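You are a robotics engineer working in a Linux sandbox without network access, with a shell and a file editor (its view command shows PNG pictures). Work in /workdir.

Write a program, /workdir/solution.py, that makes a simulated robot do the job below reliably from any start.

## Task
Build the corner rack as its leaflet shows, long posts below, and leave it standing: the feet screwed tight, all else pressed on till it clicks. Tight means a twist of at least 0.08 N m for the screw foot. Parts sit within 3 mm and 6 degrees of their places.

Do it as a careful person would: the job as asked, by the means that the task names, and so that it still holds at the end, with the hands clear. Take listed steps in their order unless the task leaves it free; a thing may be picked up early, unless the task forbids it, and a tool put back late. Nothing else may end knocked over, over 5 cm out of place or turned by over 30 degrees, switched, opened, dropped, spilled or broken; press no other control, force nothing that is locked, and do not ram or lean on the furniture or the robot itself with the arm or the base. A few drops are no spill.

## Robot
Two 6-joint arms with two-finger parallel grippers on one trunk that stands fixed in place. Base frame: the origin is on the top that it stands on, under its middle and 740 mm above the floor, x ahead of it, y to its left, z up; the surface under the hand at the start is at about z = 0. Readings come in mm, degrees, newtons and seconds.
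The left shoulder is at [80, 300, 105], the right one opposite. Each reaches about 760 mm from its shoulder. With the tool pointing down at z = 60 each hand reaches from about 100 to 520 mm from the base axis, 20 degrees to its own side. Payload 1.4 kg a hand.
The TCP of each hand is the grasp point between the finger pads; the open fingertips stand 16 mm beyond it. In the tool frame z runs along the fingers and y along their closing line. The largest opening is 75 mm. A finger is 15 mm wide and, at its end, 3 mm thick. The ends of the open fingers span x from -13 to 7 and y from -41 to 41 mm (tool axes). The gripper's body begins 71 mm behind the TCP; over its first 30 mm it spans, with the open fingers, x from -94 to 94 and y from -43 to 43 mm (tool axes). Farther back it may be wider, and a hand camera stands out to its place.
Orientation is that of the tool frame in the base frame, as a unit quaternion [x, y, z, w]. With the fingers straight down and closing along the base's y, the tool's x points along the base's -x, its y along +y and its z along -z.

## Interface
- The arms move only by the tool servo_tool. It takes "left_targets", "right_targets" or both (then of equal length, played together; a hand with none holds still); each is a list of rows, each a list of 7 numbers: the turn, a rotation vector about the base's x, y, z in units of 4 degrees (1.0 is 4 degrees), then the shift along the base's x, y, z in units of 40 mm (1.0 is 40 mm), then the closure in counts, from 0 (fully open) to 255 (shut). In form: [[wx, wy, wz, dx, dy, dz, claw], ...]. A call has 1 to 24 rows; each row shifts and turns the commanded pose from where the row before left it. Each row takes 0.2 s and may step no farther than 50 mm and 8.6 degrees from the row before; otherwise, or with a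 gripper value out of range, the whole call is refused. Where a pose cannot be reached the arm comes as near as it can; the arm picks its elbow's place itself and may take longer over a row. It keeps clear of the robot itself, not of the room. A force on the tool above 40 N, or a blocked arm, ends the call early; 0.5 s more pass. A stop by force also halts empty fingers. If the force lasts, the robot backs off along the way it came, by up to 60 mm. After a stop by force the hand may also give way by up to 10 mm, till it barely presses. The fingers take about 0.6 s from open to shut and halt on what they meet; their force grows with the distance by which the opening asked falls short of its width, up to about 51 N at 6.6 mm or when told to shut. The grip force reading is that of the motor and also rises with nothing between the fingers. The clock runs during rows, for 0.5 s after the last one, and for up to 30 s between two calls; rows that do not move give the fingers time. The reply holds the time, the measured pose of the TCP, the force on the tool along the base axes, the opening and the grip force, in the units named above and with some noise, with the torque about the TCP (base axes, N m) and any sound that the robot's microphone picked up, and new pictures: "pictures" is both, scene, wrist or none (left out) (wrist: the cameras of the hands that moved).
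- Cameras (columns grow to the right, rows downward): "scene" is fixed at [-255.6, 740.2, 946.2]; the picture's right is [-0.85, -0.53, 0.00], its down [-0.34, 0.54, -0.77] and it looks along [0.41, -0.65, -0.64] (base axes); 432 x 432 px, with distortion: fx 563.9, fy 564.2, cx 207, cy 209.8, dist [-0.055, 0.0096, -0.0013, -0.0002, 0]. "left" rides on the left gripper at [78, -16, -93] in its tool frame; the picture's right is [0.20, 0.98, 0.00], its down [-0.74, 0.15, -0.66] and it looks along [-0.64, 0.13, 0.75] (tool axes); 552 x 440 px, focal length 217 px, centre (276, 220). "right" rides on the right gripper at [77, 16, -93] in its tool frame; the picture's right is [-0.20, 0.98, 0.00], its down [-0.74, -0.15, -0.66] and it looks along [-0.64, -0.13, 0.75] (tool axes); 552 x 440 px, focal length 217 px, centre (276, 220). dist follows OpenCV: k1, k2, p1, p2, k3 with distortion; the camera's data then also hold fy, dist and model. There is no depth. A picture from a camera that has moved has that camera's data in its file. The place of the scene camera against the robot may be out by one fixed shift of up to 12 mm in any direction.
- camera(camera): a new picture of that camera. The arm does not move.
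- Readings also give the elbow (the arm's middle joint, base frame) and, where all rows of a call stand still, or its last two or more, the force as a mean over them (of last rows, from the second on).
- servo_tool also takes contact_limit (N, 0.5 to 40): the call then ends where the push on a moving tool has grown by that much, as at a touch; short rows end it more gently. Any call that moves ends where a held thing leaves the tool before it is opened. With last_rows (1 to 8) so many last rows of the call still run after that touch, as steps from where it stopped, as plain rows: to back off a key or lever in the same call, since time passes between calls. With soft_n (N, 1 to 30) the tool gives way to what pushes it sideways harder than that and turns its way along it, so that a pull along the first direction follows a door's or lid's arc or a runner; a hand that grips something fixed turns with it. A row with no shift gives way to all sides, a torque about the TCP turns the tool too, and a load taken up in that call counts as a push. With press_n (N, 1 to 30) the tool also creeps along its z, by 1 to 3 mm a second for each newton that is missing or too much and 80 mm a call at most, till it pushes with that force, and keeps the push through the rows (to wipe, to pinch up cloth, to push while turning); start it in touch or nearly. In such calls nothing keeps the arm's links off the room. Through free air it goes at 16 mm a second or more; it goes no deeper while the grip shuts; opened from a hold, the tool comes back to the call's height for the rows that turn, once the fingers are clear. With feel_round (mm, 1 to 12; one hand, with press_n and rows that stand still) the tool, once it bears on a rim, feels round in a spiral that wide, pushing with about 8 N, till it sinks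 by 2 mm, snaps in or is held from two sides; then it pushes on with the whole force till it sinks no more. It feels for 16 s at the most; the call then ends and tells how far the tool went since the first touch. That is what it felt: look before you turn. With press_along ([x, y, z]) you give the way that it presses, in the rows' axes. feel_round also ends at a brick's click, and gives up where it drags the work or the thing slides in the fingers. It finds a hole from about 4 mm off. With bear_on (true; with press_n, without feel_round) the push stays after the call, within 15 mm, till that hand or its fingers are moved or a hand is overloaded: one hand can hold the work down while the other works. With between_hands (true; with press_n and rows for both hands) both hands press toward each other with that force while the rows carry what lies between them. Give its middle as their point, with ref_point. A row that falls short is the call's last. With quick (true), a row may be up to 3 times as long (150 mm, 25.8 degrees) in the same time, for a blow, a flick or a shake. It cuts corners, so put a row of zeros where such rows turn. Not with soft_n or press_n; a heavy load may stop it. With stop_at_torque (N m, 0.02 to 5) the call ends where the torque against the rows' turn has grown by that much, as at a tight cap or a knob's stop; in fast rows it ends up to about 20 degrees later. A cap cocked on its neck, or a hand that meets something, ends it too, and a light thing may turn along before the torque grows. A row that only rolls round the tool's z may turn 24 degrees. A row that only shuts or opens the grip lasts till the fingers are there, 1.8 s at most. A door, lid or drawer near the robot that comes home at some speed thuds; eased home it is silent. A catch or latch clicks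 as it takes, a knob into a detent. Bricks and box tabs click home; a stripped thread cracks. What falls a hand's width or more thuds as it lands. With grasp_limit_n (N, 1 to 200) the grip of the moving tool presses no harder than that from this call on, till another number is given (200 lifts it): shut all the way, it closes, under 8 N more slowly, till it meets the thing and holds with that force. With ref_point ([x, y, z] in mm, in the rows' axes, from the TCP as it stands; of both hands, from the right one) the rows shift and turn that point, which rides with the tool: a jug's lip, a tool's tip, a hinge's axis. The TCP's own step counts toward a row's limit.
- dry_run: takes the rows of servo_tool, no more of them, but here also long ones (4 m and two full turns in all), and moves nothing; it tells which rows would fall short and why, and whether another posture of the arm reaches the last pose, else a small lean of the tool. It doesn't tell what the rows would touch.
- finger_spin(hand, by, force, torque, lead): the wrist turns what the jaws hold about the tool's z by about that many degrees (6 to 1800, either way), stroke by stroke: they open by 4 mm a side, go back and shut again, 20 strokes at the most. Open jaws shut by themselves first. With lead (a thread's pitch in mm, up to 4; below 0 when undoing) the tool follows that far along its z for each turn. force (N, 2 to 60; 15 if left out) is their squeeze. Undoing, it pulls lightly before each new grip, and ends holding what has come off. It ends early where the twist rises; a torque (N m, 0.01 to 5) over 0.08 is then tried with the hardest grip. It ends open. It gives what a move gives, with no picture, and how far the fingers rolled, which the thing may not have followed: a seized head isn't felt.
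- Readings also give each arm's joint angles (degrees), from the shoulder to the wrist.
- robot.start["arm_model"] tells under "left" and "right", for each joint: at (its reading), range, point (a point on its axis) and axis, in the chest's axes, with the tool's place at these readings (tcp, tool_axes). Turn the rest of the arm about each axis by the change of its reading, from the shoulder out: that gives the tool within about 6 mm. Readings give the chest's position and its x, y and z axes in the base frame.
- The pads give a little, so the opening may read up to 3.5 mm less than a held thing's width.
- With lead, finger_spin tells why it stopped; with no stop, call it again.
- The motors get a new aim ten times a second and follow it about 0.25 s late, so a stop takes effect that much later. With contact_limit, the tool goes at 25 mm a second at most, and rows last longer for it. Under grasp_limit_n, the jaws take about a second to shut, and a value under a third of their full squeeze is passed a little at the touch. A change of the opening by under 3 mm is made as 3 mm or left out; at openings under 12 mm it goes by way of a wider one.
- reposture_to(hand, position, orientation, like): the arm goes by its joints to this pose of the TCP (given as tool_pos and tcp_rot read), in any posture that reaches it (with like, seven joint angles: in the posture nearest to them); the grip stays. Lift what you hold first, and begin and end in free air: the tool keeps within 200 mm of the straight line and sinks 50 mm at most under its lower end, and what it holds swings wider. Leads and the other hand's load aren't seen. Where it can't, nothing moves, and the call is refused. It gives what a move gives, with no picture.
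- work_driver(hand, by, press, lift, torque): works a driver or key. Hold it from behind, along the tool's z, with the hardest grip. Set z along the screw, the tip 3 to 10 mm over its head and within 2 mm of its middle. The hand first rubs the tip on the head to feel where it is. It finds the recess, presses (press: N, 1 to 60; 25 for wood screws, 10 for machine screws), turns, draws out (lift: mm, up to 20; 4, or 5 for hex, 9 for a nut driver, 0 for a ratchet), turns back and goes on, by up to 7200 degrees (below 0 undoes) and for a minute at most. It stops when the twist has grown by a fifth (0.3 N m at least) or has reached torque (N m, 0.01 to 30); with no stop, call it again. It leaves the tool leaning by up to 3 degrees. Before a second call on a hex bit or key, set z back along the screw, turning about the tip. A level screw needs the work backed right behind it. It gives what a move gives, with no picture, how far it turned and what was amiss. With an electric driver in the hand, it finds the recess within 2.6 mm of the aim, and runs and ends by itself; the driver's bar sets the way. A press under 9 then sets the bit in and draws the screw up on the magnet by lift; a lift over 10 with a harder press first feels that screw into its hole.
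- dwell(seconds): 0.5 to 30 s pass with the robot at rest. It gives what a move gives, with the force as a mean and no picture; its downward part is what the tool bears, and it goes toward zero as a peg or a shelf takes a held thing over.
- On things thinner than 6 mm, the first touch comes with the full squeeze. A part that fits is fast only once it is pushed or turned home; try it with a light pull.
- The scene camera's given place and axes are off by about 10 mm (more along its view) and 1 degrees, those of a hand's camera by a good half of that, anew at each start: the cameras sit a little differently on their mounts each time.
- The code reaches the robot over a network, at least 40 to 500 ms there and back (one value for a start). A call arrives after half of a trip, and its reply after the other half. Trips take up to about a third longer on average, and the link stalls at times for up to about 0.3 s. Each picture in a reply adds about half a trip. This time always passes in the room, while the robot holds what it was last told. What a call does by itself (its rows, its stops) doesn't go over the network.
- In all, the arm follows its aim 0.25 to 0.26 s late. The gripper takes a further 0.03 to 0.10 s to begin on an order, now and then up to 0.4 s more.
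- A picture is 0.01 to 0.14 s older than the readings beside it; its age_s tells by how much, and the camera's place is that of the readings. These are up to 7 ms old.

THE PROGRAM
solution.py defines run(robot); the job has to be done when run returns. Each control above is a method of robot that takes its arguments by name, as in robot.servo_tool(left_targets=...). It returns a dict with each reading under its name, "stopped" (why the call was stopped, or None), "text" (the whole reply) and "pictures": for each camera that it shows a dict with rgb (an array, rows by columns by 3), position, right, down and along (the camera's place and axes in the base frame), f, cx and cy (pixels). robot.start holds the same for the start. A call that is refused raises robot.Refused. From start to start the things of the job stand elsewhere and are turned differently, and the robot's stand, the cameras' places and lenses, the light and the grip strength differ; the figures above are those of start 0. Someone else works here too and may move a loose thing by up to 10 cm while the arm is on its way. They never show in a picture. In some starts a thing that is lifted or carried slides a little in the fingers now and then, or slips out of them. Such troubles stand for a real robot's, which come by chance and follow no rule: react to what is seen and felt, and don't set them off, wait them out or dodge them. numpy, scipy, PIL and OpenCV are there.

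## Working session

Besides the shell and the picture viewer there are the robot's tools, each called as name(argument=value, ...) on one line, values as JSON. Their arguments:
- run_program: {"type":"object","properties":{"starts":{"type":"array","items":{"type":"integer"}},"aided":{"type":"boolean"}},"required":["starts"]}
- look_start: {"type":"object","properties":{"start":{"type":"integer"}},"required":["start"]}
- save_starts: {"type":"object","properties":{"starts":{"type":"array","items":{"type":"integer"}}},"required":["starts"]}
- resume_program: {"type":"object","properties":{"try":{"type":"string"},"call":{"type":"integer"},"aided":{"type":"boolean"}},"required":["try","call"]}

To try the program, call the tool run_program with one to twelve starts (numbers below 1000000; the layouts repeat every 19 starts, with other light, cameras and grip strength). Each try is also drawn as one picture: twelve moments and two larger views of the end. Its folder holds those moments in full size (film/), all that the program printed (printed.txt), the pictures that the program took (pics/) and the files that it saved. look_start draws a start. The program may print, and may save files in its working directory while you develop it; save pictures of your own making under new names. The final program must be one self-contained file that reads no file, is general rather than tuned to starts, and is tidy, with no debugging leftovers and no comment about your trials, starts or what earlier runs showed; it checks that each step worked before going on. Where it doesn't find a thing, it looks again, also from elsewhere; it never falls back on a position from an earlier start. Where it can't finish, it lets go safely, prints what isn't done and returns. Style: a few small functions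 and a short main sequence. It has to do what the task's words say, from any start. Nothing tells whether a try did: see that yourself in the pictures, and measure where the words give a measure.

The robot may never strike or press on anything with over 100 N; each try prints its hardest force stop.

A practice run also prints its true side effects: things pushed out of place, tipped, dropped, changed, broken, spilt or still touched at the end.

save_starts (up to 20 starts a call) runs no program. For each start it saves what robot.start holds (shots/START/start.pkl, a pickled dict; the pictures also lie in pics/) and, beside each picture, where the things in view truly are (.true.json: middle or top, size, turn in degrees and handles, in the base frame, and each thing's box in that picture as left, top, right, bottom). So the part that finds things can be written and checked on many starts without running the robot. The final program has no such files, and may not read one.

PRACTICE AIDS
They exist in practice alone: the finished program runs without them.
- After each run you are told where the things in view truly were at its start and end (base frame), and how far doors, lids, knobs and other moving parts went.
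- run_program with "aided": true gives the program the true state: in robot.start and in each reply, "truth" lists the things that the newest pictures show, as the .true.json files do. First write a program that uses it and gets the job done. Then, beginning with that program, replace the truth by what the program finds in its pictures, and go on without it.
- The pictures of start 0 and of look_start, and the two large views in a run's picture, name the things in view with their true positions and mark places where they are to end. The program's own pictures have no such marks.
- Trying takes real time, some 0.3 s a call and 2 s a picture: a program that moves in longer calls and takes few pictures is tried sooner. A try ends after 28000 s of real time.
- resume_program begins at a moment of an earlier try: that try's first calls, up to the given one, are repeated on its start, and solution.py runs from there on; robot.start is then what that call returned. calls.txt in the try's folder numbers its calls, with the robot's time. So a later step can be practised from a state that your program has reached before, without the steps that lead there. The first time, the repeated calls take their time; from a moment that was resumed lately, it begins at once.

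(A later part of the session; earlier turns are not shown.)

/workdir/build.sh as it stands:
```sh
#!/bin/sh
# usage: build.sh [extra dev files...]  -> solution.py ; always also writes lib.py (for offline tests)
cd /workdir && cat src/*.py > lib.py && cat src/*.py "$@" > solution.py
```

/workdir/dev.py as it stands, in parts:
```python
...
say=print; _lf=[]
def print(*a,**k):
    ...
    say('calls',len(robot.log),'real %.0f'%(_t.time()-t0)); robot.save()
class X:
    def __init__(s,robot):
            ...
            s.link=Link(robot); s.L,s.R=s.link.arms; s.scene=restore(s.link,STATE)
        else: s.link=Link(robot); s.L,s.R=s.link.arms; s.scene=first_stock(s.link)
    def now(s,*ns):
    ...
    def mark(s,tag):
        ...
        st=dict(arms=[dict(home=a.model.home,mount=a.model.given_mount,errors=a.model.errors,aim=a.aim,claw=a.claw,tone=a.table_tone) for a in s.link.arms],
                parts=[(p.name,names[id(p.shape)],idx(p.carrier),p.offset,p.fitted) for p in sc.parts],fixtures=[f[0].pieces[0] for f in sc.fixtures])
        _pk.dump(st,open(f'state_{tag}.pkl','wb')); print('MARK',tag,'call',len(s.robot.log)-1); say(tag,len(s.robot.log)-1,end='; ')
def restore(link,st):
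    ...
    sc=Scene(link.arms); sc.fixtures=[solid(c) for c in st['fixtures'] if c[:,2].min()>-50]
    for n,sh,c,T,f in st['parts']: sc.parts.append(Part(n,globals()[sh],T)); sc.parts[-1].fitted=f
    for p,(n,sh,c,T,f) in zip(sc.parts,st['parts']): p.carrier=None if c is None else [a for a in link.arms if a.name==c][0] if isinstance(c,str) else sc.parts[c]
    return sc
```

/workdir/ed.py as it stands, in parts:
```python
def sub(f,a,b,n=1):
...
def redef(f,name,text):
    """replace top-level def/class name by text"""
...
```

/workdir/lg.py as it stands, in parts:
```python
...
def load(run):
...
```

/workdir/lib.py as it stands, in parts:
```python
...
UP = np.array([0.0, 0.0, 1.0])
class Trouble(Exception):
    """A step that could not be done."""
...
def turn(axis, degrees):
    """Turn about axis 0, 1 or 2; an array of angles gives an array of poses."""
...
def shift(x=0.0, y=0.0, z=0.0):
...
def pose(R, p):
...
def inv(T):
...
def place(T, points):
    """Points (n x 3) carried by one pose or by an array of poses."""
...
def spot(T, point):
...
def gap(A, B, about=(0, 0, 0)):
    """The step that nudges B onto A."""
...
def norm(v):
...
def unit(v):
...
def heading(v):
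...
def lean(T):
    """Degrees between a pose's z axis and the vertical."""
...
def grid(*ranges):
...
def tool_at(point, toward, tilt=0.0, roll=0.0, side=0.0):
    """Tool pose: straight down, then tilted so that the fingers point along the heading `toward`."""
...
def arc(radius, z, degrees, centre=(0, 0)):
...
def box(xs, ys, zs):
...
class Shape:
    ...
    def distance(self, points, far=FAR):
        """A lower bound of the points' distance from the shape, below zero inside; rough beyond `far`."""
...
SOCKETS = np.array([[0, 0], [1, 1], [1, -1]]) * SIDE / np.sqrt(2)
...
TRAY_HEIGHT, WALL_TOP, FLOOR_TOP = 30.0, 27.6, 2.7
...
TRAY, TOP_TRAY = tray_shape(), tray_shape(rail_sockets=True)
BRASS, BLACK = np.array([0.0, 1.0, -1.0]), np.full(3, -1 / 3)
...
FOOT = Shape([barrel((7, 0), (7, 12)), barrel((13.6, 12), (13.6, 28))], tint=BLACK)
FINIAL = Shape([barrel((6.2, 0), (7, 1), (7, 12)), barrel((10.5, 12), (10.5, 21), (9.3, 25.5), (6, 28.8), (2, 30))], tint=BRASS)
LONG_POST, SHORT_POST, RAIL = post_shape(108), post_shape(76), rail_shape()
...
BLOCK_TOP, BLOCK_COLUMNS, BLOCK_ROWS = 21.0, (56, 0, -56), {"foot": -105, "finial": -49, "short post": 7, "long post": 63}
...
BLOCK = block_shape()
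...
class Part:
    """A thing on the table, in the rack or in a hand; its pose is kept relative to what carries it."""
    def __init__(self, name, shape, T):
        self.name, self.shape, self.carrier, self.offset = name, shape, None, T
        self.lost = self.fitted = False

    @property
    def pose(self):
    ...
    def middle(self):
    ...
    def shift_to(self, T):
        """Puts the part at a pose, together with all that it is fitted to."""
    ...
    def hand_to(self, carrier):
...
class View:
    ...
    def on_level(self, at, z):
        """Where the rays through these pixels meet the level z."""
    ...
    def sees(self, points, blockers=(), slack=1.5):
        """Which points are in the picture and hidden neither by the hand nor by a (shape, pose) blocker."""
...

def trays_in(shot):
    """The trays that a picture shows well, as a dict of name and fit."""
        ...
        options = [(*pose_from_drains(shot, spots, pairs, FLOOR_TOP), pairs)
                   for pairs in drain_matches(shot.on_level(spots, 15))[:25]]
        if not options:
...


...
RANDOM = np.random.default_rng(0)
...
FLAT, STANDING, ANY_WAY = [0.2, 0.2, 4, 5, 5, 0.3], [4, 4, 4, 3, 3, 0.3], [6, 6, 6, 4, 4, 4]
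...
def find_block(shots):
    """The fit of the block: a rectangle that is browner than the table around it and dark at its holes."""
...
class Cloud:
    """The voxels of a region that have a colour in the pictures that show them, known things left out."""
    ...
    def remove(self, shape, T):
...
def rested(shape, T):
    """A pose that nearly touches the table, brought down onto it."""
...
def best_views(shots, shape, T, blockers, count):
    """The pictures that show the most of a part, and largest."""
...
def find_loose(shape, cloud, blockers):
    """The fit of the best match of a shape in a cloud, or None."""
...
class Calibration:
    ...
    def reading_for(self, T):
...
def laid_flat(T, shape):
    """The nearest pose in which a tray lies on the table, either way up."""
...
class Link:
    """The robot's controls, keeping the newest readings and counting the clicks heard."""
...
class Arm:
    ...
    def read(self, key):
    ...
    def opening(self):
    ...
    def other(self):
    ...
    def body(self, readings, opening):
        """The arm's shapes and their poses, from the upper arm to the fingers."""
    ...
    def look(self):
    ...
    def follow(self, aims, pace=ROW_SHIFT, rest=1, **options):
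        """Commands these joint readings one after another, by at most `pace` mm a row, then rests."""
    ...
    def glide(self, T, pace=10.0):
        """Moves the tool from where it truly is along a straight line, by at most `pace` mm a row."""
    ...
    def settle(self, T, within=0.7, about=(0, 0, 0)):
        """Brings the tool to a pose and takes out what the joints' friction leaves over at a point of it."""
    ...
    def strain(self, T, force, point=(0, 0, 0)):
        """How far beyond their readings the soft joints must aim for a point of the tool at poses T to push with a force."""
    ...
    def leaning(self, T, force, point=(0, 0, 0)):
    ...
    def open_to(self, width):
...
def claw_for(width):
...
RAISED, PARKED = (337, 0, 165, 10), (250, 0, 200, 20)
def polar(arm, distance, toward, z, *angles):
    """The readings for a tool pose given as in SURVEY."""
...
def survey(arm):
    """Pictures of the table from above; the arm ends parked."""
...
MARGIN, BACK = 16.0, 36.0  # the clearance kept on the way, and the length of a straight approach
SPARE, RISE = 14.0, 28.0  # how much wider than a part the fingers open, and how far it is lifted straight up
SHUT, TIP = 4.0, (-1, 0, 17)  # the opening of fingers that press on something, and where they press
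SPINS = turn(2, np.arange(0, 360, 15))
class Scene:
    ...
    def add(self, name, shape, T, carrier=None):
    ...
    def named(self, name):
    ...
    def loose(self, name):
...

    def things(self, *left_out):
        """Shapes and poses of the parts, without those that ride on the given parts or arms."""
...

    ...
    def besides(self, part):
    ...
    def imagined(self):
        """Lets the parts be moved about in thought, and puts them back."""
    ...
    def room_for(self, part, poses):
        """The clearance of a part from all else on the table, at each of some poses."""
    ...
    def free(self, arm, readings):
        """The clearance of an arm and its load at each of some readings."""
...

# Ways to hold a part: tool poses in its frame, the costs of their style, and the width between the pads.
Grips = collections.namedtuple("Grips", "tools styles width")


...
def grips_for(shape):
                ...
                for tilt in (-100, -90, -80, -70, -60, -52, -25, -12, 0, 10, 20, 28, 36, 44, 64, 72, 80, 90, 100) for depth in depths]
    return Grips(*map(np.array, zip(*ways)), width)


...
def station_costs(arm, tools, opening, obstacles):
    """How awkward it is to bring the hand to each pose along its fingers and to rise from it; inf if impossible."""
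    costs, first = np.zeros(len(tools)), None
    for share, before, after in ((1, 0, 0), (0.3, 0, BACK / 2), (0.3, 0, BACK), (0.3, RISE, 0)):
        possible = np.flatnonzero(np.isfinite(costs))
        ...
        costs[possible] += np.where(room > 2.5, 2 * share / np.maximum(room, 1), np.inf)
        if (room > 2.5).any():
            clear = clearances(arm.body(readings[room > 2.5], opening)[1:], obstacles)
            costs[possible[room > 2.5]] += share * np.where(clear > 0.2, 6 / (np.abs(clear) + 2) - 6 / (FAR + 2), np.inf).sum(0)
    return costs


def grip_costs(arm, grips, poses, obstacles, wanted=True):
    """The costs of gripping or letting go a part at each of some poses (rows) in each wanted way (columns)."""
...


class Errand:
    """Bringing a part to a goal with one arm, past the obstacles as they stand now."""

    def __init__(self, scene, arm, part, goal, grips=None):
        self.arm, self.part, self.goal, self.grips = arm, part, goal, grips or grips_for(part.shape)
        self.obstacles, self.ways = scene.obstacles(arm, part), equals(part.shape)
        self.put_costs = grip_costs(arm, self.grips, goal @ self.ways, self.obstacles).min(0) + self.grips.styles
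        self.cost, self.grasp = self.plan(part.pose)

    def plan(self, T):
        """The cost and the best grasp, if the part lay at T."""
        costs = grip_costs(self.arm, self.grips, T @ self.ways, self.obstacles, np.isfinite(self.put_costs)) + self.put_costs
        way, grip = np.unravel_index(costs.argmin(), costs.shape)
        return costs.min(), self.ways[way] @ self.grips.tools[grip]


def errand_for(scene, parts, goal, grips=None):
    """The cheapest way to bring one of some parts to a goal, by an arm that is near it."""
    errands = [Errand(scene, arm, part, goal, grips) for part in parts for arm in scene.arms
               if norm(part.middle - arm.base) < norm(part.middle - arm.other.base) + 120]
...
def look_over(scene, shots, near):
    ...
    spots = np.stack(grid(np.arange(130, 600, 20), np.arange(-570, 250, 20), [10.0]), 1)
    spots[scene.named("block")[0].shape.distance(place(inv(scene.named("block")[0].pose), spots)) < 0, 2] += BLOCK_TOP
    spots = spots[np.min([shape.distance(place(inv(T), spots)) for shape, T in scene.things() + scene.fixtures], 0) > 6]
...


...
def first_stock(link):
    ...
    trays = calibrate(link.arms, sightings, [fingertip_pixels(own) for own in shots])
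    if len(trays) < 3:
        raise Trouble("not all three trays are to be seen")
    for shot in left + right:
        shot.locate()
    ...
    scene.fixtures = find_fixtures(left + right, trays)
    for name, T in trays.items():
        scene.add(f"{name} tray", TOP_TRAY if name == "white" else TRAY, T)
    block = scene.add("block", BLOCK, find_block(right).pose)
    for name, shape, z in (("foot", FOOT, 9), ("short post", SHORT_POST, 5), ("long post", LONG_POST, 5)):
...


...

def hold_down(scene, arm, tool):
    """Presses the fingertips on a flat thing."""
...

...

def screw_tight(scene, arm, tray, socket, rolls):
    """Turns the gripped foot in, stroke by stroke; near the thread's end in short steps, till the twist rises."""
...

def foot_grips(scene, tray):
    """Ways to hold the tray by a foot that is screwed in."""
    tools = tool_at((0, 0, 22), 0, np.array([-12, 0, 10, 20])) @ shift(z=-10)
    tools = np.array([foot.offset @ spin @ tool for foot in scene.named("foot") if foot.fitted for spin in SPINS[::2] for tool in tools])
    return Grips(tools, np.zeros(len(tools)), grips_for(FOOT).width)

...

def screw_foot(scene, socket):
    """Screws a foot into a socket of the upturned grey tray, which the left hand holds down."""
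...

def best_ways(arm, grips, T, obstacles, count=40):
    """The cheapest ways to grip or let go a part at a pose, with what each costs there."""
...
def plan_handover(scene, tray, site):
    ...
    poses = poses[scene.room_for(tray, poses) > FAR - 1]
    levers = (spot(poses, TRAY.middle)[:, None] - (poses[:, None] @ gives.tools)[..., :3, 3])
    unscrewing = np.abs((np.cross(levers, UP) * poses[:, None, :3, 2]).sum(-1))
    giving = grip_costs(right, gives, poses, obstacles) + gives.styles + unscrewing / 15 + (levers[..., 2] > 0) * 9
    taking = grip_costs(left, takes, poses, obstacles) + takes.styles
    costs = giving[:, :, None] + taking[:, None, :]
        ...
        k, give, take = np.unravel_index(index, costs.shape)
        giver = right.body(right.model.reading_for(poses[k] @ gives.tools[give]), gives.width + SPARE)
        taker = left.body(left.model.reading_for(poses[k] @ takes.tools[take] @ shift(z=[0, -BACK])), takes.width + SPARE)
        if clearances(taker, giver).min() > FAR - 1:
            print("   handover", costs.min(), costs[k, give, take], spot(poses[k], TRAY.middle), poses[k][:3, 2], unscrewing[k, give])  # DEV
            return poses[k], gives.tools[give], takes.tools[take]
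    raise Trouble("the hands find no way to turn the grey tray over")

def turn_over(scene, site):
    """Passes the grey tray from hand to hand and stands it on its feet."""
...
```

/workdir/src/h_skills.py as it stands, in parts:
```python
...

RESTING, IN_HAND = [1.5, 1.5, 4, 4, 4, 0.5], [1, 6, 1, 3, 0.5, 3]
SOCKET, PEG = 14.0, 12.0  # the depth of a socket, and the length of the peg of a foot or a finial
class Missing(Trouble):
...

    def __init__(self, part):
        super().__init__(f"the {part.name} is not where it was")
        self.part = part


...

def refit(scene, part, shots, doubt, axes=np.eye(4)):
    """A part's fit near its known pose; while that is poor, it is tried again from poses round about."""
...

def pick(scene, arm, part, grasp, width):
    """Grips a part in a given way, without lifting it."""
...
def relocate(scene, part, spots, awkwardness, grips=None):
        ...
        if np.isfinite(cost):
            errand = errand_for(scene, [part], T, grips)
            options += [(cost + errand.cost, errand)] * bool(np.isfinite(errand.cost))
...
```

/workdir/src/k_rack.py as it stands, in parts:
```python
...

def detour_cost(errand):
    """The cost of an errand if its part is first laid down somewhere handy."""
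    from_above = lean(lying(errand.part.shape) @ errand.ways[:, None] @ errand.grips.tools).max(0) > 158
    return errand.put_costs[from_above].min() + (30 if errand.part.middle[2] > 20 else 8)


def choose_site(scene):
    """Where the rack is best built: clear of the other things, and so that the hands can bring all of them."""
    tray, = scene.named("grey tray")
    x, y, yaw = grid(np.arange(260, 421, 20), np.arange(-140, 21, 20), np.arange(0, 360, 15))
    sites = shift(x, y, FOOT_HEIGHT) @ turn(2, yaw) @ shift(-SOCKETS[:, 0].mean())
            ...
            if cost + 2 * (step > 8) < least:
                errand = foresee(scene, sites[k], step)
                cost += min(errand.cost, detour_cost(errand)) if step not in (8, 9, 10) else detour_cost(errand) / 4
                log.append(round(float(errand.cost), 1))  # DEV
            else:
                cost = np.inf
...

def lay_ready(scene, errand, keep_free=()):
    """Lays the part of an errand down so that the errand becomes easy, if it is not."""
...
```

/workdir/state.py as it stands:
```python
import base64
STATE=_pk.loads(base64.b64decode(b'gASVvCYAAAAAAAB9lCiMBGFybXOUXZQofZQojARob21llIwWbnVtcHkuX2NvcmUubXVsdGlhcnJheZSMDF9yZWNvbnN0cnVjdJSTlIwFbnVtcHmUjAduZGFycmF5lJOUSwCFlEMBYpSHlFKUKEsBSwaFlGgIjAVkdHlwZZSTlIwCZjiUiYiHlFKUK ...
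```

```bash
cd /workdir
python3 - <<'E'
import pickle,base64
open('stocks.py','w').write("import base64\nSTOCKS=_pk.loads(base64.b64decode(%r))\n"%base64.b64encode(pickle.dumps([pickle.load(open(f'cache/stock_{s}.pkl','rb')) for s in range(19)])))
from ed import *
sub('dev.py',"        else: s.link=Link(robot); s.L,s.R=s.link.arms; s.scene=first_stock(s.link)","""        else: s.link=Link(robot); s.L,s.R=s.link.arms; s.scene=first_stock(s.link)""")
sub('dev.py',"class X:","""_first_stock=first_stock
def first_stock(link):
    for st in globals().get('STOCKS',[]):
        if max(np.abs(a.reading-d['home']).max() for a,d in zip(link.arms,st['arms']))<0.08:
            sc=restore(link,st)
            for a in link.arms: a.aim=a.reading; a.follow([polar(a,*RAISED),polar(a,*PARKED)])
            return sc
    return _first_stock(link)
class X:""")
E
cat > x8.py <<'E'
def experiment(robot):
    x=X(robot); sc,L,R=x.scene,x.L,x.R
    f=min(sc.named('finial'),key=lambda p:p.middle[1]); c=f.middle
    def tr():
        t=min(x.now('finial'),key=lambda t:t['centre'][1]); return t
    def show(tag):
        r=robot.camera(camera='right'); t=min([t for t in r['truth'] if 'finial' in t['name']],key=lambda t:t['centre'][1]); say(tag,spot(R.pose,TIP).round(),np.round(R.read('ft_force')),t['centre'],t['yaw']); return np.array(t['centre'])
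    Rm=turn(0,-32)@tool_at((0,0,0),0,0)
    def T(p,op): tips=place(Rm,box((-8,6),(-3-op/2,3+op/2),[17])); k=tips[:,2]<tips[:,2].min()+.1; return shift(*(p-tips[k].mean(0)))@Rm
    top=spot(f.pose,(0,0,17))*[1,1,0]+[0,0,21]
    R.open_to(0); travel(sc,R,R.model.reading_for(T(top+[0,6,40],0))); touch_down(R,T(top,0),TIP); show('down')
    for d in range(0,25,4):
        R.follow([R.leaning(T(top+[0,d,0],0),-3*UP,TIP)],2); c=show(d)
    R.glide(shift(z=40)@R.pose); c=show('up')
    R.open_to(8); p=c*[1,1,0]+[24,6,4]
    R.settle(T(p+[0,0,45],8),2); R.settle(T(p+[0,0,20],8),1); R.settle(T(p,8),1); show('behind'); lead=R.lead
    for d in range(10,50,10):
        R.follow([R.model.reading_for(T(p-[d,0,0],8))+lead],3); show(d)
    R.glide(shift(z=60)@R.pose); show('up')
E
./build.sh dev.py stocks.py x8.py
```

```text
(no output)
```

run_program(starts=[2,17], aided=true)

```text
start 2: the program ran to its end; ended at 77 s after 60 calls; force stops 0; side effects: rk post5 is still touched; picture: runs/029_start2/film.png
truly, at the start (base frame, mm): grey corner tray middle [365.0, -65.0, 15.0], turned 86.0 degrees; screw foot middle [270.0, -254.0, 23.0], turned -90.0 degrees; screw foot middle [270.0, -310.0, 23.0], turned -90.0 degrees; screw foot middle [270.0, -366.0, 23.0], turned -90.0 degrees; long post middle [438.0, -254.0, 59.0], turned -90.0 degrees; long post middle [438.0, -310.0, 59.0], turned -90.0 degrees; long post middle [438.0, -366.0, 59.0], turned -90.0 degrees; pink corner tray middle [209.0, 153.0, 15.0], turned 168.0 degrees; short post middle [382.0, -254.0, 43.0], turned -90.0 degrees; short post middle [382.0, -310.0, 43.0], turned -90.0 degrees; short post middle [382.0, -366.0, 43.0], turned -90.0 degrees; white corner tray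 middle [447.0, 186.0, 15.0], turned -101.0 degrees; post finial middle [215.0, -210.0, 11.0], turned 80.0 degrees; post finial middle [244.0, -46.0, 11.0], turned 124.0 degrees; post finial middle [322.0, -437.0, 11.0], turned -102.0 degrees; guard rail middle [515.0, -363.0, 15.0], turned -144.0 degrees
truly, at the end (base frame, mm): grey corner tray middle [365.0, -65.0, 15.0], turned 86.0 degrees; screw foot middle [270.0, -252.0, 23.0], turned -90.0 degrees; screw foot middle [270.0, -308.0, 23.0], turned -90.0 degrees; screw foot middle [271.0, -363.0, 23.0], turned -90.0 degrees; long post middle [438.0, -251.0, 59.0], turned -90.0 degrees; long post middle [438.0, -307.0, 59.0], turned -90.0 degrees; long post middle [444.0, -361.0, 59.0], turned -86.0 degrees; pink corner tray middle [209.0, 153.0, 15.0], turned 168.0 degrees; short post middle [382.0, -251.0, 43.0], turned -90.0 degrees; short post middle [382.0, -307.0, 43.0], turned -90.0 degrees; short post middle [383.0, -361.0, 43.0], turned -78.0 degrees; white corner tray middle [447.0, 186.0, 15.0], turned -101.0 degrees; post finial middle [215.0, -210.0, 11.0], turned 80.0 degrees; post finial middle [244.0, -46.0, 11.0], turned 124.0 degrees; post finial middle [312.0, -435.0, 10.0], turned 164.0 degrees; guard rail middle [515.0, -360.0, 15.0], turned -144.0 degrees
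down [ 321. -439.   38.] [-4.  0. -0.] [322.0, -437.0, 11.0] -102.0
0 [ 322. -435.   21.] [-1.  0.  3.] [322.0, -438.0, 10.0] -5.0
4 [ 322. -433.   21.] [-1. -1.  2.] [322.0, -437.0, 11.0] 68.0
8 [ 322. -429.   21.] [-2. -1.  2.] [322.0, -434.0, 12.0] 87.0
12 [ 322. -426.   21.] [-2. -2.  2.] [322.0, -433.0, 13.0] 87.0
16 [ 323. -424.   20.] [-0. -3.  2.] [322.0, -432.0, 13.0] 85.0
20 [ 324. -422.   20.] [-1. -4.  2.] [321.0, -438.0, 11.0] 164.0
24 [ 325. -420.   21.] [-2. -3.  2.] [321.0, -438.0, 11.0] 164.0
up [ 321. -411.   53.] [ 0. -1. -0.] [321.0, -438.0, 11.0] 164.0
behind [ 349. -438.   27.] [ 2. -3. 19.] [321.0, -438.0, 11.0] 164.0
10 [ 350. -439.   26.] [ 0. -0. 20.] [321.0, -438.0, 11.0] 164.0
20 [ 346. -440.   25.] [ 1. -0. 19.] [321.0, -438.0, 11.0] 164.0
30 [ 340. -441.   24.] [ 2. -0. 18.] [321.0, -438.0, 11.0] 164.0
40 [ 338. -442.   22.] [ 3. -1. 16.] [321.0, -438.0, 11.0] 164.0
EXC Stopped('stopped in row 3 (right hand): the held thing left the tool; the commanded pose is now the measured one') ['glide', 'follow']
calls 61 real 43

start 17: the program ran to its end; ended at 86 s after 62 calls; force stops 0; side effects: none; picture: runs/029_start17/film.png
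truly, at the start (base frame, mm): grey corner tray middle [374.0, -182.0, 15.0], turned 94.0 degrees; screw foot middle [220.0, -334.0, 23.0], turned -93.0 degrees; screw foot middle [217.0, -390.0, 23.0], turned -93.0 degrees; screw foot middle [214.0, -446.0, 23.0], turned -93.0 degrees; long post middle [388.0, -343.0, 59.0], turned -93.0 degrees; long post middle [385.0, -399.0, 59.0], turned -93.0 degrees; long post middle [382.0, -455.0, 59.0], turned -93.0 degrees; pink corner tray middle [166.0, -28.0, 15.0], turned -81.0 degrees; short post middle [332.0, -340.0, 43.0], turned -93.0 degrees; short post middle [329.0, -396.0, 43.0], turned -93.0 degrees; short post middle [326.0, -452.0, 43.0], turned -93.0 degrees; white corner tray middle [430.0, 121.0, 15.0], turned -87.0 degrees; post finial middle [187.0, -211.0, 11.0], turned 61.0 degrees; post finial middle [545.0, -493.0, 11.0], turned -96.0 degrees; post finial middle [344.0, -537.0, 11.0], turned 73.0 degrees; guard rail middle [436.0, -402.0, 30.0], turned -93.0 degrees
truly, at the end (base frame, mm): grey corner tray middle [374.0, -182.0, 15.0], turned 94.0 degrees; screw foot middle [214.0, -445.0, 23.0], turned -93.0 degrees; long post middle [388.0, -342.0, 59.0], turned -93.0 degrees; long post middle [385.0, -398.0, 59.0], turned -93.0 degrees; long post middle [375.0, -446.0, 61.0], turned -83.0 degrees; pink corner tray middle [166.0, -28.0, 15.0], turned -81.0 degrees; short post middle [332.0, -339.0, 43.0], turned -93.0 degrees; short post middle [326.0, -451.0, 43.0], turned -93.0 degrees; white corner tray middle [430.0, 121.0, 15.0], turned -87.0 degrees; post finial middle [187.0, -211.0, 11.0], turned 61.0 degrees; post finial middle [545.0, -493.0, 11.0], turned -96.0 degrees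; post finial middle [318.0, -536.0, 11.0], turned 165.0 degrees; guard rail middle [436.0, -401.0, 29.0], turned -93.0 degrees; post block middle [322.0, -395.0, 11.0], turned -93.0 degrees; drawer knob middle [380.0, 270.0, 20.0], turned -90.0 degrees; little drawer middle [270.0, 264.0, 19.0], turned -180.0 degrees
down [ 354. -545.   61.] [-1. -1. 16.] [344.0, -537.0, 11.0] 73.0
0 [ 357. -548.   61.] [-2.  2. 22.] [344.0, -537.0, 11.0] 73.0
4 [ 358. -547.   61.] [-2.  0. 20.] [344.0, -537.0, 11.0] 73.0
8 [ 361. -547.   62.] [-2. -0. 19.] [344.0, -537.0, 11.0] 73.0
12 [ 364. -547.   62.] [-1. -2. 18.] [344.0, -537.0, 11.0] 73.0
16 [ 367. -545.   63.] [-2. -3. 18.] [344.0, -537.0, 11.0] 73.0
20 [ 367. -543.   63.] [-2. -3. 17.] [344.0, -537.0, 11.0] 73.0
24 [ 368. -538.   63.] [-2. -3. 18.] [344.0, -537.0, 11.0] 73.0
up [ 353. -518.   78.] [-0. -0. -1.] [344.0, -537.0, 11.0] 73.0
behind [ 368. -537.    8.] [ 1. -1.  1.] [344.0, -537.0, 11.0] 73.0
10 [ 362. -538.    9.] [ 2. -1. -0.] [344.0, -537.0, 11.0] 73.0
20 [ 355. -538.   10.] [ 4. -2. -0.] [338.0, -535.0, 10.0] 164.0
30 [ 344. -539.   11.] [ 3.  0. -0.] [328.0, -536.0, 10.0] 164.0
40 [ 337. -539.   12.] [ 4. -2.  1.] [322.0, -536.0, 10.0] 165.0
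up [ 328. -535.   66.] [-1. -0. -2.] [318.0, -536.0, 11.0] 165.0
calls 63 real 51
```

```bash
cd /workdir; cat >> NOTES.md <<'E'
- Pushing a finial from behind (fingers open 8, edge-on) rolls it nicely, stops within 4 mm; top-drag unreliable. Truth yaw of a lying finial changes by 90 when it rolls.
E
python3 - <<'E'
from ed import *
sub('b_shapes','''        self.lost = self.fitted = False
''','''        self.lost = self.fitted = self.fast = False
        self.origin, self.grip, self.turned = T, None, 0
''')
sub('g_plan','''# Ways to hold a part: tool poses in its frame, the costs of their style, and the width between the pads.
Grips = collections.namedtuple("Grips", "tools styles width")
''','''class Grips(collections.namedtuple("Grips", "tool style width opening")):
    """Ways to hold a part: the tool's pose in its frame, a cost, the width between the pads and the opening before."""

    @classmethod
    def of(cls, tools, styles, widths, spare=SPARE):
        return cls(np.array(tools), *np.broadcast_arrays(np.zeros(len(tools)) + styles, widths, widths + spare))

    def only(self, chosen):
        return Grips(*(field[chosen] for field in self))
''')
sub('g_plan','''    return Grips(*map(np.array, zip(*ways)), width)
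''','''    return Grips.of(*zip(*ways), width)


def rough_grips(part, count=20000, spare=5.5):
    """Ways to lift a small part from any side, good enough to lay it down elsewhere."""
    tools = tool_at((0, 0, 0), RANDOM.uniform(0, 360, count), 48 * RANDOM.random(count) ** 0.7, RANDOM.uniform(0, 360, count))
    pieces = [place(part.pose, piece) for piece in part.shape.pieces]
    corners = np.vstack(pieces)
    if part.shape in (FOOT, FINIAL):
        across = tools[:, :3, 1] @ corners.T
        a, b = corners[across.argmin(1)], corners[across.argmax(1)]
    else:
        rods = np.array([piece.reshape(2, -1, 3).mean(1) for piece in pieces])[RANDOM.integers(len(pieces), size=count)]
        along = rods[:, 1] - rods[:, 0]
        tools[:, :3, 1] = unit(np.cross(tools[:, :3, 2], along))
        tools[:, :3, 0] = np.cross(tools[:, :3, 1], tools[:, :3, 2])
        middle = rods[:, 0] + along * RANDOM.uniform(0.15, 0.85, (count, 1))
        a, b = [middle + tools[:, :3, 1] * grips_for(part.shape).width[0] / 2 * s for s in (-1, 1)]
    skew, width, rake = np.abs(np.einsum("ni,nij->jn", b - a, tools[:, :3, :3]))
    tools[:, :3, 3] = (a + b) / 2
    tools = tools @ shift(1 + RANDOM.uniform(-1, 1, count) * np.maximum(3.5 - skew / 2, 0), 0, rake / 2 - TIP[2])
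    lowest = place(tools, box((-8, 6), [0], [TIP[2]]))[..., 2].min(1) - np.abs(tools[:, 2, 1]) * ((width + spare) / 2 + 3)
    bite, slant = np.minimum((lowest - corners[:, 2].min() - 0.5) / -tools[:, 2, 2], 6), np.hypot(skew, rake) / width
    grips = Grips.of(inv(part.pose) @ tools @ shift(z=bite), 3 / np.maximum(bite, 1) + 2 * slant, width, spare)
    return grips.only((bite > 1.5) & (skew < 10) & (slant < 0.5))
''')
sub('g_plan','''    costs, first = np.zeros(len(tools)), None
''','''    costs, first, opening = np.zeros(len(tools)), None, np.broadcast_to(opening, len(tools))
''')
sub('g_plan','''        if (room > 2.5).any():
            clear = clearances(arm.body(readings[room > 2.5], opening)[1:], obstacles)
            costs[possible[room > 2.5]] +=''','''        readings, possible = readings[room > 2.5], possible[room > 2.5]
        if len(possible):
            clear = clearances(arm.body(readings, opening[possible])[1:], obstacles)
            costs[possible] +=''')
redef('g_plan','grip_costs','''
def grip_costs(arm, grips, poses, obstacles):
    """The costs of gripping or letting go a part at each of some poses (rows) in each way (columns)."""
    tools = poses[:, None] @ grips.tool
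    return station_costs(arm, tools.reshape(-1, 4, 4), np.tile(grips.opening, len(poses)), obstacles).reshape(tools.shape[:2])


def best_ways(arm, grips, T, obstacles, count=40):
    """The cheapest ways to grip or let go a part at a pose, with what each costs there."""
    costs = grip_costs(arm, grips, T[None], obstacles)[0] + grips.style
    return grips._replace(style=costs).only(np.argsort(costs)[:min(count, np.isfinite(costs).sum())])
''')
redef('g_plan','Errand','''
class Errand:
    """Bringing a part to a goal with one arm, past the obstacles as they stand now."""

    def __init__(self, scene, arm, part, goal, grips=None):
        self.arm, self.part, self.obstacles, self.ways = arm, part, scene.obstacles(arm, part), equals(part.shape)
        grips = grips or grips_for(part.shape)
        costs = grip_costs(arm, grips, goal @ self.ways, self.obstacles).min(0) + grips.style
        self.grips = grips._replace(style=costs).only(np.isfinite(costs))
        self.cost, self.grip = self.plan(part.pose)

    def plan(self, T):
        """The cost and the best grip, if the part lay at T."""
        costs = grip_costs(self.arm, self.grips, T @ self.ways, self.obstacles) + self.grips.style
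        if not np.isfinite(costs).any():
            return np.inf, None
        way, grip = np.unravel_index(costs.argmin(), costs.shape)
        return costs.min(), self.grips.only(grip)._replace(tool=self.ways[way] @ self.grips.tool[grip])
''')
redef('g_plan','errand_for','''
def errands_for(scene, parts, goal, grips=None):
    """The ways to bring one of some parts to a goal, cheapest first."""
    errands = [Errand(scene, arm, part, goal, grips) for part in parts for arm in scene.arms]
    return sorted(errands, key=lambda errand: (errand.cost, norm(errand.part.middle - errand.arm.base)))
''')
sub('g_plan','''    def things(self''','''    def the(self, name):
        return self.named(name)[0]

    def seated(self, tray, seat):
        """The part that sits at a seat of a tray, if any."""
        return next((p for p in self.parts if p.fitted and p.carrier is tray and norm(gap(p.offset, seat, p.shape.middle)[3:]) < 5), None)

    def things(self''')

s=open('src/h_skills.py').read(); s=s[:s.index('def pick(')]+'''def grasp(scene, arm, part, grip):
    """Shuts the fingers on a part in a given way."""
    arm.open_to(grip.opening)
    travel(scene, arm, arm.model.reading_for(part.pose @ grip.tool @ shift(z=-BACK)))
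    measure(scene, part, [arm.look()], ANY_WAY if part.carrier is arm.other else RESTING)
    tool = part.pose @ grip.tool
    arm.settle(tool @ shift(z=-BACK / 2), 1.5)
    arm.settle(tool, 0.9, (0, 0, 12))
    arm.grip()
    print(f"   gripped {part.name} at {arm.opening} of {grip.width:.1f}", gap(tool, arm.pose))  # DEV
    if not 0.4 * grip.width < arm.opening < grip.width + 3:
        raise Missing(part)
    part.grip = grip


def fetch(scene, arm, part, grip):
    """Picks a part up."""
    grasp(scene, arm, part, grip)
    part.origin, part.carrier, part.offset, part.fitted = part.pose, arm, inv(grip.tool), False
    arm.settle(shift(z=RISE) @ arm.pose, 4)


def release(arm, opening):
    """Opens the fingers and backs the hand off along them."""
    tool = arm.pose
    arm.follow([arm.reading], 6)
    arm.open_to(opening)
    arm.glide(tool @ shift(z=-BACK))


def carry(scene, arm, part, goal):
    """Takes a held part to a little above a goal. Returns the goal, turned as the arm reaches it best."""
    goals = goal @ equals(part.shape)
    costs = station_costs(arm, goals @ part.grip.tool, part.grip.opening, scene.obstacles(arm))
    if not np.isfinite(costs.min()):
        raise Trouble(f"the {part.name} cannot be put in its place as it is held")
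    travel(scene, arm, arm.model.reading_for(shift(z=RISE) @ goals[costs.argmin()] @ inv(part.offset)))
    return goals[costs.argmin()]


def touch_down(arm, tool, point):
    """Lowers a point of the tool on the line to a pose till it meets something. Returns how far above that it is."""
    for height, within in ((SOCKET + 7, 1.5), (SOCKET + 3, 0.6)):
        arm.settle(shift(z=height) @ tool, within, point)
    lead = arm.lead
    for height in np.arange(SOCKET, -7, -2):
        arm.follow([arm.model.reading_for(shift(z=height) @ tool) + lead], 2)
        above = gap(arm.pose, tool, point)[5]
        if above > height + 3:
            break
    print("      down", height, gap(arm.pose, tool, point), arm.read("ft_force"))  # DEV
    return above


def set_down(scene, arm, part, goal):
    """Sets a held part down gently and sees how it lies."""
    goal = carry(scene, arm, part, goal)
    with contextlib.suppress(Missing):
        measure(scene, part, [arm.look()], IN_HAND, arm.pose)
    touch_down(arm, goal @ inv(part.offset), spot(part.offset, part.shape.middle))
    part.carrier, part.offset = None, goal
    release(arm, part.grip.opening)
    measure(scene, part, [arm.look()], LAID_DOWN)


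def relocate(scene, part, spots, awkwardness, grips):
    """Moves a part to the best of some poses on the table; `awkwardness` tells what the next step would cost there."""
    spots, options = spots[scene.room_for(part, spots) > 20][:400], []
    for arm in scene.arms:
        obstacles = scene.obstacles(arm, part)
        ways = best_ways(arm, grips, part.pose, obstacles, 200)
        ways = ways.only(np.unique(np.geomspace(1, max(len(ways.style), 1), 20).astype(int))[:len(ways.style)] - 1)
        for T in spots if len(ways.style) else []:
            costs = grip_costs(arm, ways, T[None], obstacles)[0] + ways.style
            cost = costs.min() + (awkwardness(T) if np.isfinite(costs.min()) else 0)
            if np.isfinite(cost):
                options.append((cost, arm, ways.only(costs.argmin()), T))
                if len(options) % 5 == 0:
                    break
    if not options:
        raise Trouble(f"there is no better place for the {part.name}")
    _, arm, grip, T = min(options, key=lambda option: option[0])
    print("   relocate", part.name, arm.name, part.middle, spot(T, part.shape.middle), np.array([o[0] for o in options]))  # DEV
    fetch(scene, arm, part, grip)
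    set_down(scene, arm, part, T)
    park(scene, arm)


def ways_out(scene, arm, part):
    """Free straight moves of a part toward open ground within an arm's reach, best first."""
    toward, length = grid(np.arange(0, 360, 8), [30, 60, 100, 150, 220])
    paths = part.middle + arc(1, 0, toward)[:, None] * np.linspace(0, length, 16).T[..., None]
    worth = -length / 25 - np.maximum(np.abs(norm(paths[:, -1] - arm.base) - 290) - 110, 0)
    for shape, T in scene.things(part) + scene.fixtures:
        room = shape.distance(place(inv(T), paths), 100)
        worth -= np.maximum((80 if shape.half[2] > 100 else 40) - room[:, -1], 0)
        worth[room.min(1) < np.minimum(room[:, 0] - 1, 13)] = -np.inf
    return (paths[:, -1] - part.middle)[np.argsort(-worth)[:min(40, np.isfinite(worth).sum())]]


def push_out(scene, part, count=1500, opening=8):
    """Pushes a part that the fingers cannot get round some way toward open ground."""
    arm, corners = min(scene.arms, key=lambda a: norm(part.middle - a.base)), place(part.pose, part.shape.skin)
    tools = tool_at((0, 0, 0), RANDOM.uniform(0, 360, count), RANDOM.uniform(0, 40, count), RANDOM.uniform(0, 360, count))
    for move in ways_out(scene, arm, part):
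        behind = part.middle + unit(move) * (((corners - part.middle) @ unit(move)).min() - 14)
        starts = tips_at(tools, np.r_[behind[:2], corners[:, 2].min() + 3], opening)
        stroke = unit(move) * (min(norm(move), 70) + 7)
        costs = station_costs(arm, starts, opening, scene.obstacles(arm))
        for share in (0.3, 0.65, 1):
            possible = np.isfinite(costs)
            costs[possible] += station_costs(arm, shift(*share * stroke) @ starts[possible], opening, scene.obstacles(arm, part))
        if np.isfinite(costs.min()):
            break
    else:
        raise Trouble(f"the fingers cannot get at the {part.name}")
    tool, before = starts[costs.argmin()], part.middle
    print("   push out", part.name, part.middle, move, costs.min())  # DEV
    arm.open_to(opening)
    travel(scene, arm, arm.model.reading_for(tool @ shift(z=-BACK)))
    measure(scene, part, [arm.look()])
    tool = shift(*(part.middle - before) * [1, 1, 0]) @ tool
    arm.settle(tool @ shift(z=-BACK / 2), 1.5)
    arm.settle(tool, 0.9, TIP)
    for share in np.linspace(0.25, 1, 4):
        arm.glide(shift(*share * stroke) @ tool, 4)
    arm.glide(shift(*(stroke - 3 * unit(move))) @ tool @ shift(z=-BACK))
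    part.pose, part.lost = shift(*stroke) @ part.pose, True
'''
open('src/h_skills.py','w').write(s)
sub('h_skills','RESTING, IN_HAND = [1.5, 1.5, 4, 4, 4, 0.5], [1, 6, 1, 3, 0.5, 3]','RESTING, LAID_DOWN, IN_HAND = [2, 2, 4, 4, 4, 0.5], [2, 2, 12, 5, 5, 0.5], [1, 6, 1, 3, 0.5, 3]')
redef('g_plan','touches','''
def tips_at(tools, points, opening):
    """Tool poses, turned as given, that have the lowest corner of the fingertips at the level of points and their middle over them."""
    tips = place(tools, box((-8, 6), (-3 - opening / 2, 3 + opening / 2), [TIP[2]]))
    return shift(*(points - np.c_[tips.mean(1)[:, :2], tips[..., 2].min(1)]).T) @ tools


def touches(arm, points, tilts):
    """Tool poses that set the nearly shut fingertips on any of some points, from various sides."""
    k, toward, tilt, roll = grid(range(len(points)), [-25, 0, 25], tilts, [-90, -45, 0, 45, 90])
    return tips_at(tool_at((0, 0, 0), heading(points[k] - arm.base) + toward, tilt, roll), points[k], SHUT)
''')

# ---- stock
sub('c_vision','def trays_in(shot):','def trays_in(shot, level=15):')
sub('c_vision','shot.on_level(spots, 15)','shot.on_level(spots, level)')
sub('h_stock','''    spots[scene.named("block")[0].shape.distance(place(inv(scene.named("block")[0].pose), spots)) < 0, 2] += BLOCK_TOP''','''    spots[BLOCK.distance(place(inv(scene.the("block").pose), spots)) < 0, 2] += BLOCK_TOP''')
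redef('h_stock','seek','''
def find_small_parts(scene, shots):
    """Finds lost parts by their colour."""
    for tint in (BRASS, BLACK):
        lost = sorted((p for p in scene.parts if p.lost and p.shape.tint is tint), key=lambda p: p.shape is RAIL)
        if lost:
            top = 120 if any("post" in p.name for p in lost) else 62
            cloud = Cloud(shots, tint, (110, -590, 1), (610, 260, top), scene.things() + scene.fixtures[:3])
        for part in lost * 2:
            fit = part.lost and find_loose(part.shape, cloud, scene.things())
            if fit:
                part.carrier, part.offset, part.lost = None, rested(part.shape, fit.pose), False
                cloud.remove(part.shape, part.pose)


def find_tray(tray, shots):
    """Finds a lost tray by its holes."""
    fits = [trays_in(shot, tray.middle[2] if tray.fitted else 15).get(tray.name.split()[0]) for shot in shots]
    if any(fits):
        tray.shift_to(max(filter(None, fits), key=lambda fit: fit.hits).pose)
        tray.lost = False


def seek(scene, shots):
    """Finds the lost parts, looking again from elsewhere as long as one is missing."""
    new = shots
    for _ in range(5):
        for part in scene.parts:
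            if part.lost and "tray" in part.name:
                find_tray(part, new)
        find_small_parts(scene, shots)
        lost = [p for p in scene.parts if p.lost]
        print("   seek: lost", [p.name for p in lost], len(shots))  # DEV
        if not lost:
            return
        new = look_over(scene, shots, lost[0].middle)
        shots = shots + new
    raise Trouble(f"the {lost[0].name} is nowhere to be seen")


def take_stock(scene, near):
    """Looks at the things around a point again, and seeks those that are not where they were."""
    shots, block = look_over(scene, [], near), scene.the("block")
    for part in sorted(scene.parts, key=lambda p: -p.shape.reach):
        covered = any(p.carrier is part and p.fitted and "tray" in p.name for p in scene.parts)
        if part.lost or covered or part.fast and "tray" not in part.name:
            continue
        views = best_views(shots, part.shape, part.pose, scene.besides(part), 3)
        if len(views) < 3 or views[-1].sees(place(part.pose, part.shape.skin[::5]), scene.besides(part)).mean() < 0.5:
            continue
        fit = refit(scene, part, views, FLAT if part is block else RESTING)
        print(f"   stock {part.name} q{fit.quality:.2f} h{fit.hits}", gap(fit.pose, part.pose, part.shape.middle)) if fit.quality < 0.55 else 0  # DEV
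        if part is block:
            part.pose = max(fit, fit if fit.quality > 0.4 else find_block(shots), key=lambda f: f.hits).pose
        elif fit.quality < 0.4:
            part.lost, part.fitted = True, part.fast
        elif not part.fitted or "tray" in part.name:
            part.shift_to(fit.pose)
    seek(scene, shots)
''')
sub('h_stock','''    if len(trays) < 3:
        raise Trouble("not all three trays are to be seen")
''','')
sub('h_stock','''    for name, T in trays.items():
        scene.add(f"{name} tray", TOP_TRAY if name == "white" else TRAY, T)
''','''    for name, shape in (("grey", TRAY), ("pink", TRAY), ("white", TOP_TRAY)):
        scene.add(f"{name} tray", shape, trays.get(name, shift(300))).lost = name not in trays
''')

# ---- feet
redef('i_feet','hold_down','''
def hover_over(scene, arm, tray, tool):
    """Brings the nearly shut fingertips over a pose on a tray. Returns that pose as the tray is seen from there."""
    tool = inv(tray.pose) @ tool
    arm.open_to(SHUT)
    travel(scene, arm, arm.model.reading_for(shift(z=RISE) @ tray.pose @ tool))
    measure(scene, tray, [arm.look()], FLAT)
    return tray.pose @ tool
''')
redef('i_feet','screw_tight','''
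def screw_tight(scene, arm, foot, rolls):
    """Turns the gripped foot in, stroke by stroke; near the thread's end in short steps, till the twist rises."""
    tray, socket, height, running = foot.carrier, foot.offset[:2, 3], arm.pose[2, 3] - foot.carrier.pose[2, 3], [0.05]
    for stroke in itertools.count(1):
        tools = socket_tool(arm, tray.pose, socket, height, rolls)
        brisk = np.clip((FREE_TURNS - foot.turned) // 15, 0, len(rolls) - 1)
        foot.turned += np.ptp(rolls)
        if brisk:
            running.append(twist(arm, tools[1:brisk + 1]))
        for k in range(brisk + 1, len(rolls)):
            felt = twist(arm, tools[k:k + 1])
            print("      ", foot.turned - np.ptp(rolls) + 15 * k, felt, (arm.aim - arm.reading)[5].round(2), arm.pose[:3, 3] - tools[0, :3, 3]) if felt > 0.12 else 0  # DEV
            if felt > np.median(running) + TIGHT:
                return
        if foot.turned > MOST_TURNS:
            foot.fitted, foot.turned = False, 0
            raise Trouble("a foot does not come tight")
        height = TOOL_OVER_TRAY
        back = arm.model.reading_for(socket_tool(arm, tray.pose, socket, height, rolls[::-1]))
        arm.claw = claw_for(42)
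        arm.follow([arm.aim, arm.aim, *back], 6, quick=True)
        if stroke % 3 == 0:
            measure(scene, tray, [arm.look()], FLAT)
        arm.claw = 255
        arm.follow([arm.model.reading_for(socket_tool(arm, tray.pose, socket, height, rolls[0]))], rest=5, grasp_limit_n=FOOT_GRIP)
''')
sub('i_feet','''    tools = np.array([foot.offset @ spin @ tool for foot in scene.named("foot") if foot.fitted for spin in SPINS[::2] for tool in tools])
    return Grips(tools, np.zeros(len(tools)), grips_for(FOOT).width)''','''    tools = [foot.offset @ spin @ tool for foot in scene.named("foot") if foot.fast for spin in SPINS[::2] for tool in tools]
    return Grips.of(tools, 0, grips_for(FOOT).width[0])''')
sub('i_feet','def foot_grips(scene, tray):','def foot_grips(scene):')
redef('i_feet','screw_foot','''
def start_foot(scene, tray, seat, rolls, hold):
    """Fetches a foot and sets it on a socket of the tray, which the left hand holds down."""
    holder, arm = scene.arms
    upright = grips_for(FOOT).only(lean(grips_for(FOOT).tool) > 179)
    feet = [foot for foot in scene.loose("foot") if foot.carrier is tray] or scene.loose("foot")
    errand = min((Errand(scene, arm, foot, tray.pose @ seat, upright) for foot in feet), key=lambda e: e.cost)
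    if errand.grip is None:
        raise Trouble("no foot can be taken from above")
    foot = errand.part
    fetch(scene, arm, foot, errand.grip)
    hold_down(scene, holder, tray, hold)
    hover = socket_tool(arm, tray.pose, seat[:2, 3], foot.offset[2, 3] + RISE - PEG, rolls[0])
    travel(scene, arm, arm.model.reading_for(hover))
    measure_together(scene, arm, foot, tray, [arm.look(), holder.look()])
    seat = seat @ turn(2, heading((inv(tray.pose @ seat) @ hover @ foot.offset)[:3, 0]))
    touch_down(arm, tray.pose @ seat @ inv(foot.offset), foot.offset[:3, 3])
    foot.fit(tray, seat)
    return foot


def hold_down(scene, arm, tray, tool):
    tool = hover_over(scene, arm, tray, tool)
    arm.settle(shift(z=3) @ tool, 1.5)
    arm.follow([arm.leaning(tool, -HOLD_DOWN * UP, TIP)], 8)


def screw_foot(scene, socket):
    """Screws a foot into a socket of the upturned grey tray."""
    tray, (holder, arm), seat = scene.the("grey tray"), scene.arms, shift(*socket, PEG) @ turn(0, 180)
    foot, (cost, rolls, hold) = scene.seated(tray, seat), plan_screwing(scene, arm, tray, tray.pose, socket)
    if cost > 9 and any(part.fast for part in scene.parts):
        relocate(scene, tray, handy_spots(tray, socket), lambda T: plan_screwing(scene, arm, tray, T, socket)[0], foot_grips(scene))
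        cost, rolls, hold = plan_screwing(scene, arm, tray, tray.pose, socket)
    if hold is None:
        raise Trouble("the hands cannot get at a socket of the grey tray")
    if foot is None:
        foot = start_foot(scene, tray, seat, rolls, hold)
    elif not foot.fast:
        hold_down(scene, holder, tray, hold)
        tool = socket_tool(arm, tray.pose, socket, TOOL_OVER_TRAY + 4, rolls[0])
        grasp(scene, arm, tray, foot.grip._replace(tool=inv(tray.pose) @ tool))
        arm.grip(FOOT_GRIP)
    screw_tight(scene, arm, foot, rolls)
    foot.fast = True
''')

# ---- flip
redef('j_flip','best_ways','')
sub('j_flip','foot_grips(scene, tray)','foot_grips(scene)')
sub('j_flip','gives.tools)[...','gives.tool)[...')
sub('j_flip','gives.styles','gives.style'); sub('j_flip','takes.styles','takes.style')
sub('j_flip','gives.tools[give]), gives.width + SPARE)','gives.tool[give]), gives.opening[give])')
sub('j_flip','takes.tools[take] @ shift(z=[0, -BACK])), takes.width + SPARE)','takes.tool[take] @ shift(z=[0, -BACK])), takes.opening[take])')
sub('j_flip','gives.tools[give], takes.tools[take]','gives.only(give), takes.only(take)')
redef('j_flip','turn_over','''
def turn_over(scene, tray, site):
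    """Passes the grey tray from hand to hand and stands it on its feet."""
    left, right = scene.arms
    in_air, give, take = plan_handover(scene, tray, site)
    fetch(scene, right, tray, give)
    travel(scene, right, right.model.reading_for(in_air @ give.tool))
    measure(scene, tray, [right.look()], IN_HAND, right.pose)
    right.settle(in_air @ inv(tray.offset), 3)
    grasp(scene, left, tray, take)
    tray.origin, tray.carrier, tray.offset = site, left, inv(take.tool)
    release(right, give.opening)
    park(scene, right)
    set_down(scene, left, tray, site)
''')

# ---- rack
redef('k_rack','foresee','''
def foresee(scene, site, step, part=None):
    """The errands for a step, were the rack built up to it at a site."""
    with scene.imagined():
        scene.the("grey tray").pose = site
        for name, tray, seat in STEPS[:step]:
            next(p for p in scene.loose(name) if p is not part).fit(scene.the(tray), seat)
        name, tray, seat = STEPS[step]
        return errands_for(scene, [part or scene.loose(name)[0]], scene.the(tray).pose @ seat)
''')
redef('k_rack','lying','''
def lying(part):
    """The way to lie on the table, with its middle over the origin, that is nearest to how a part is turned now."""
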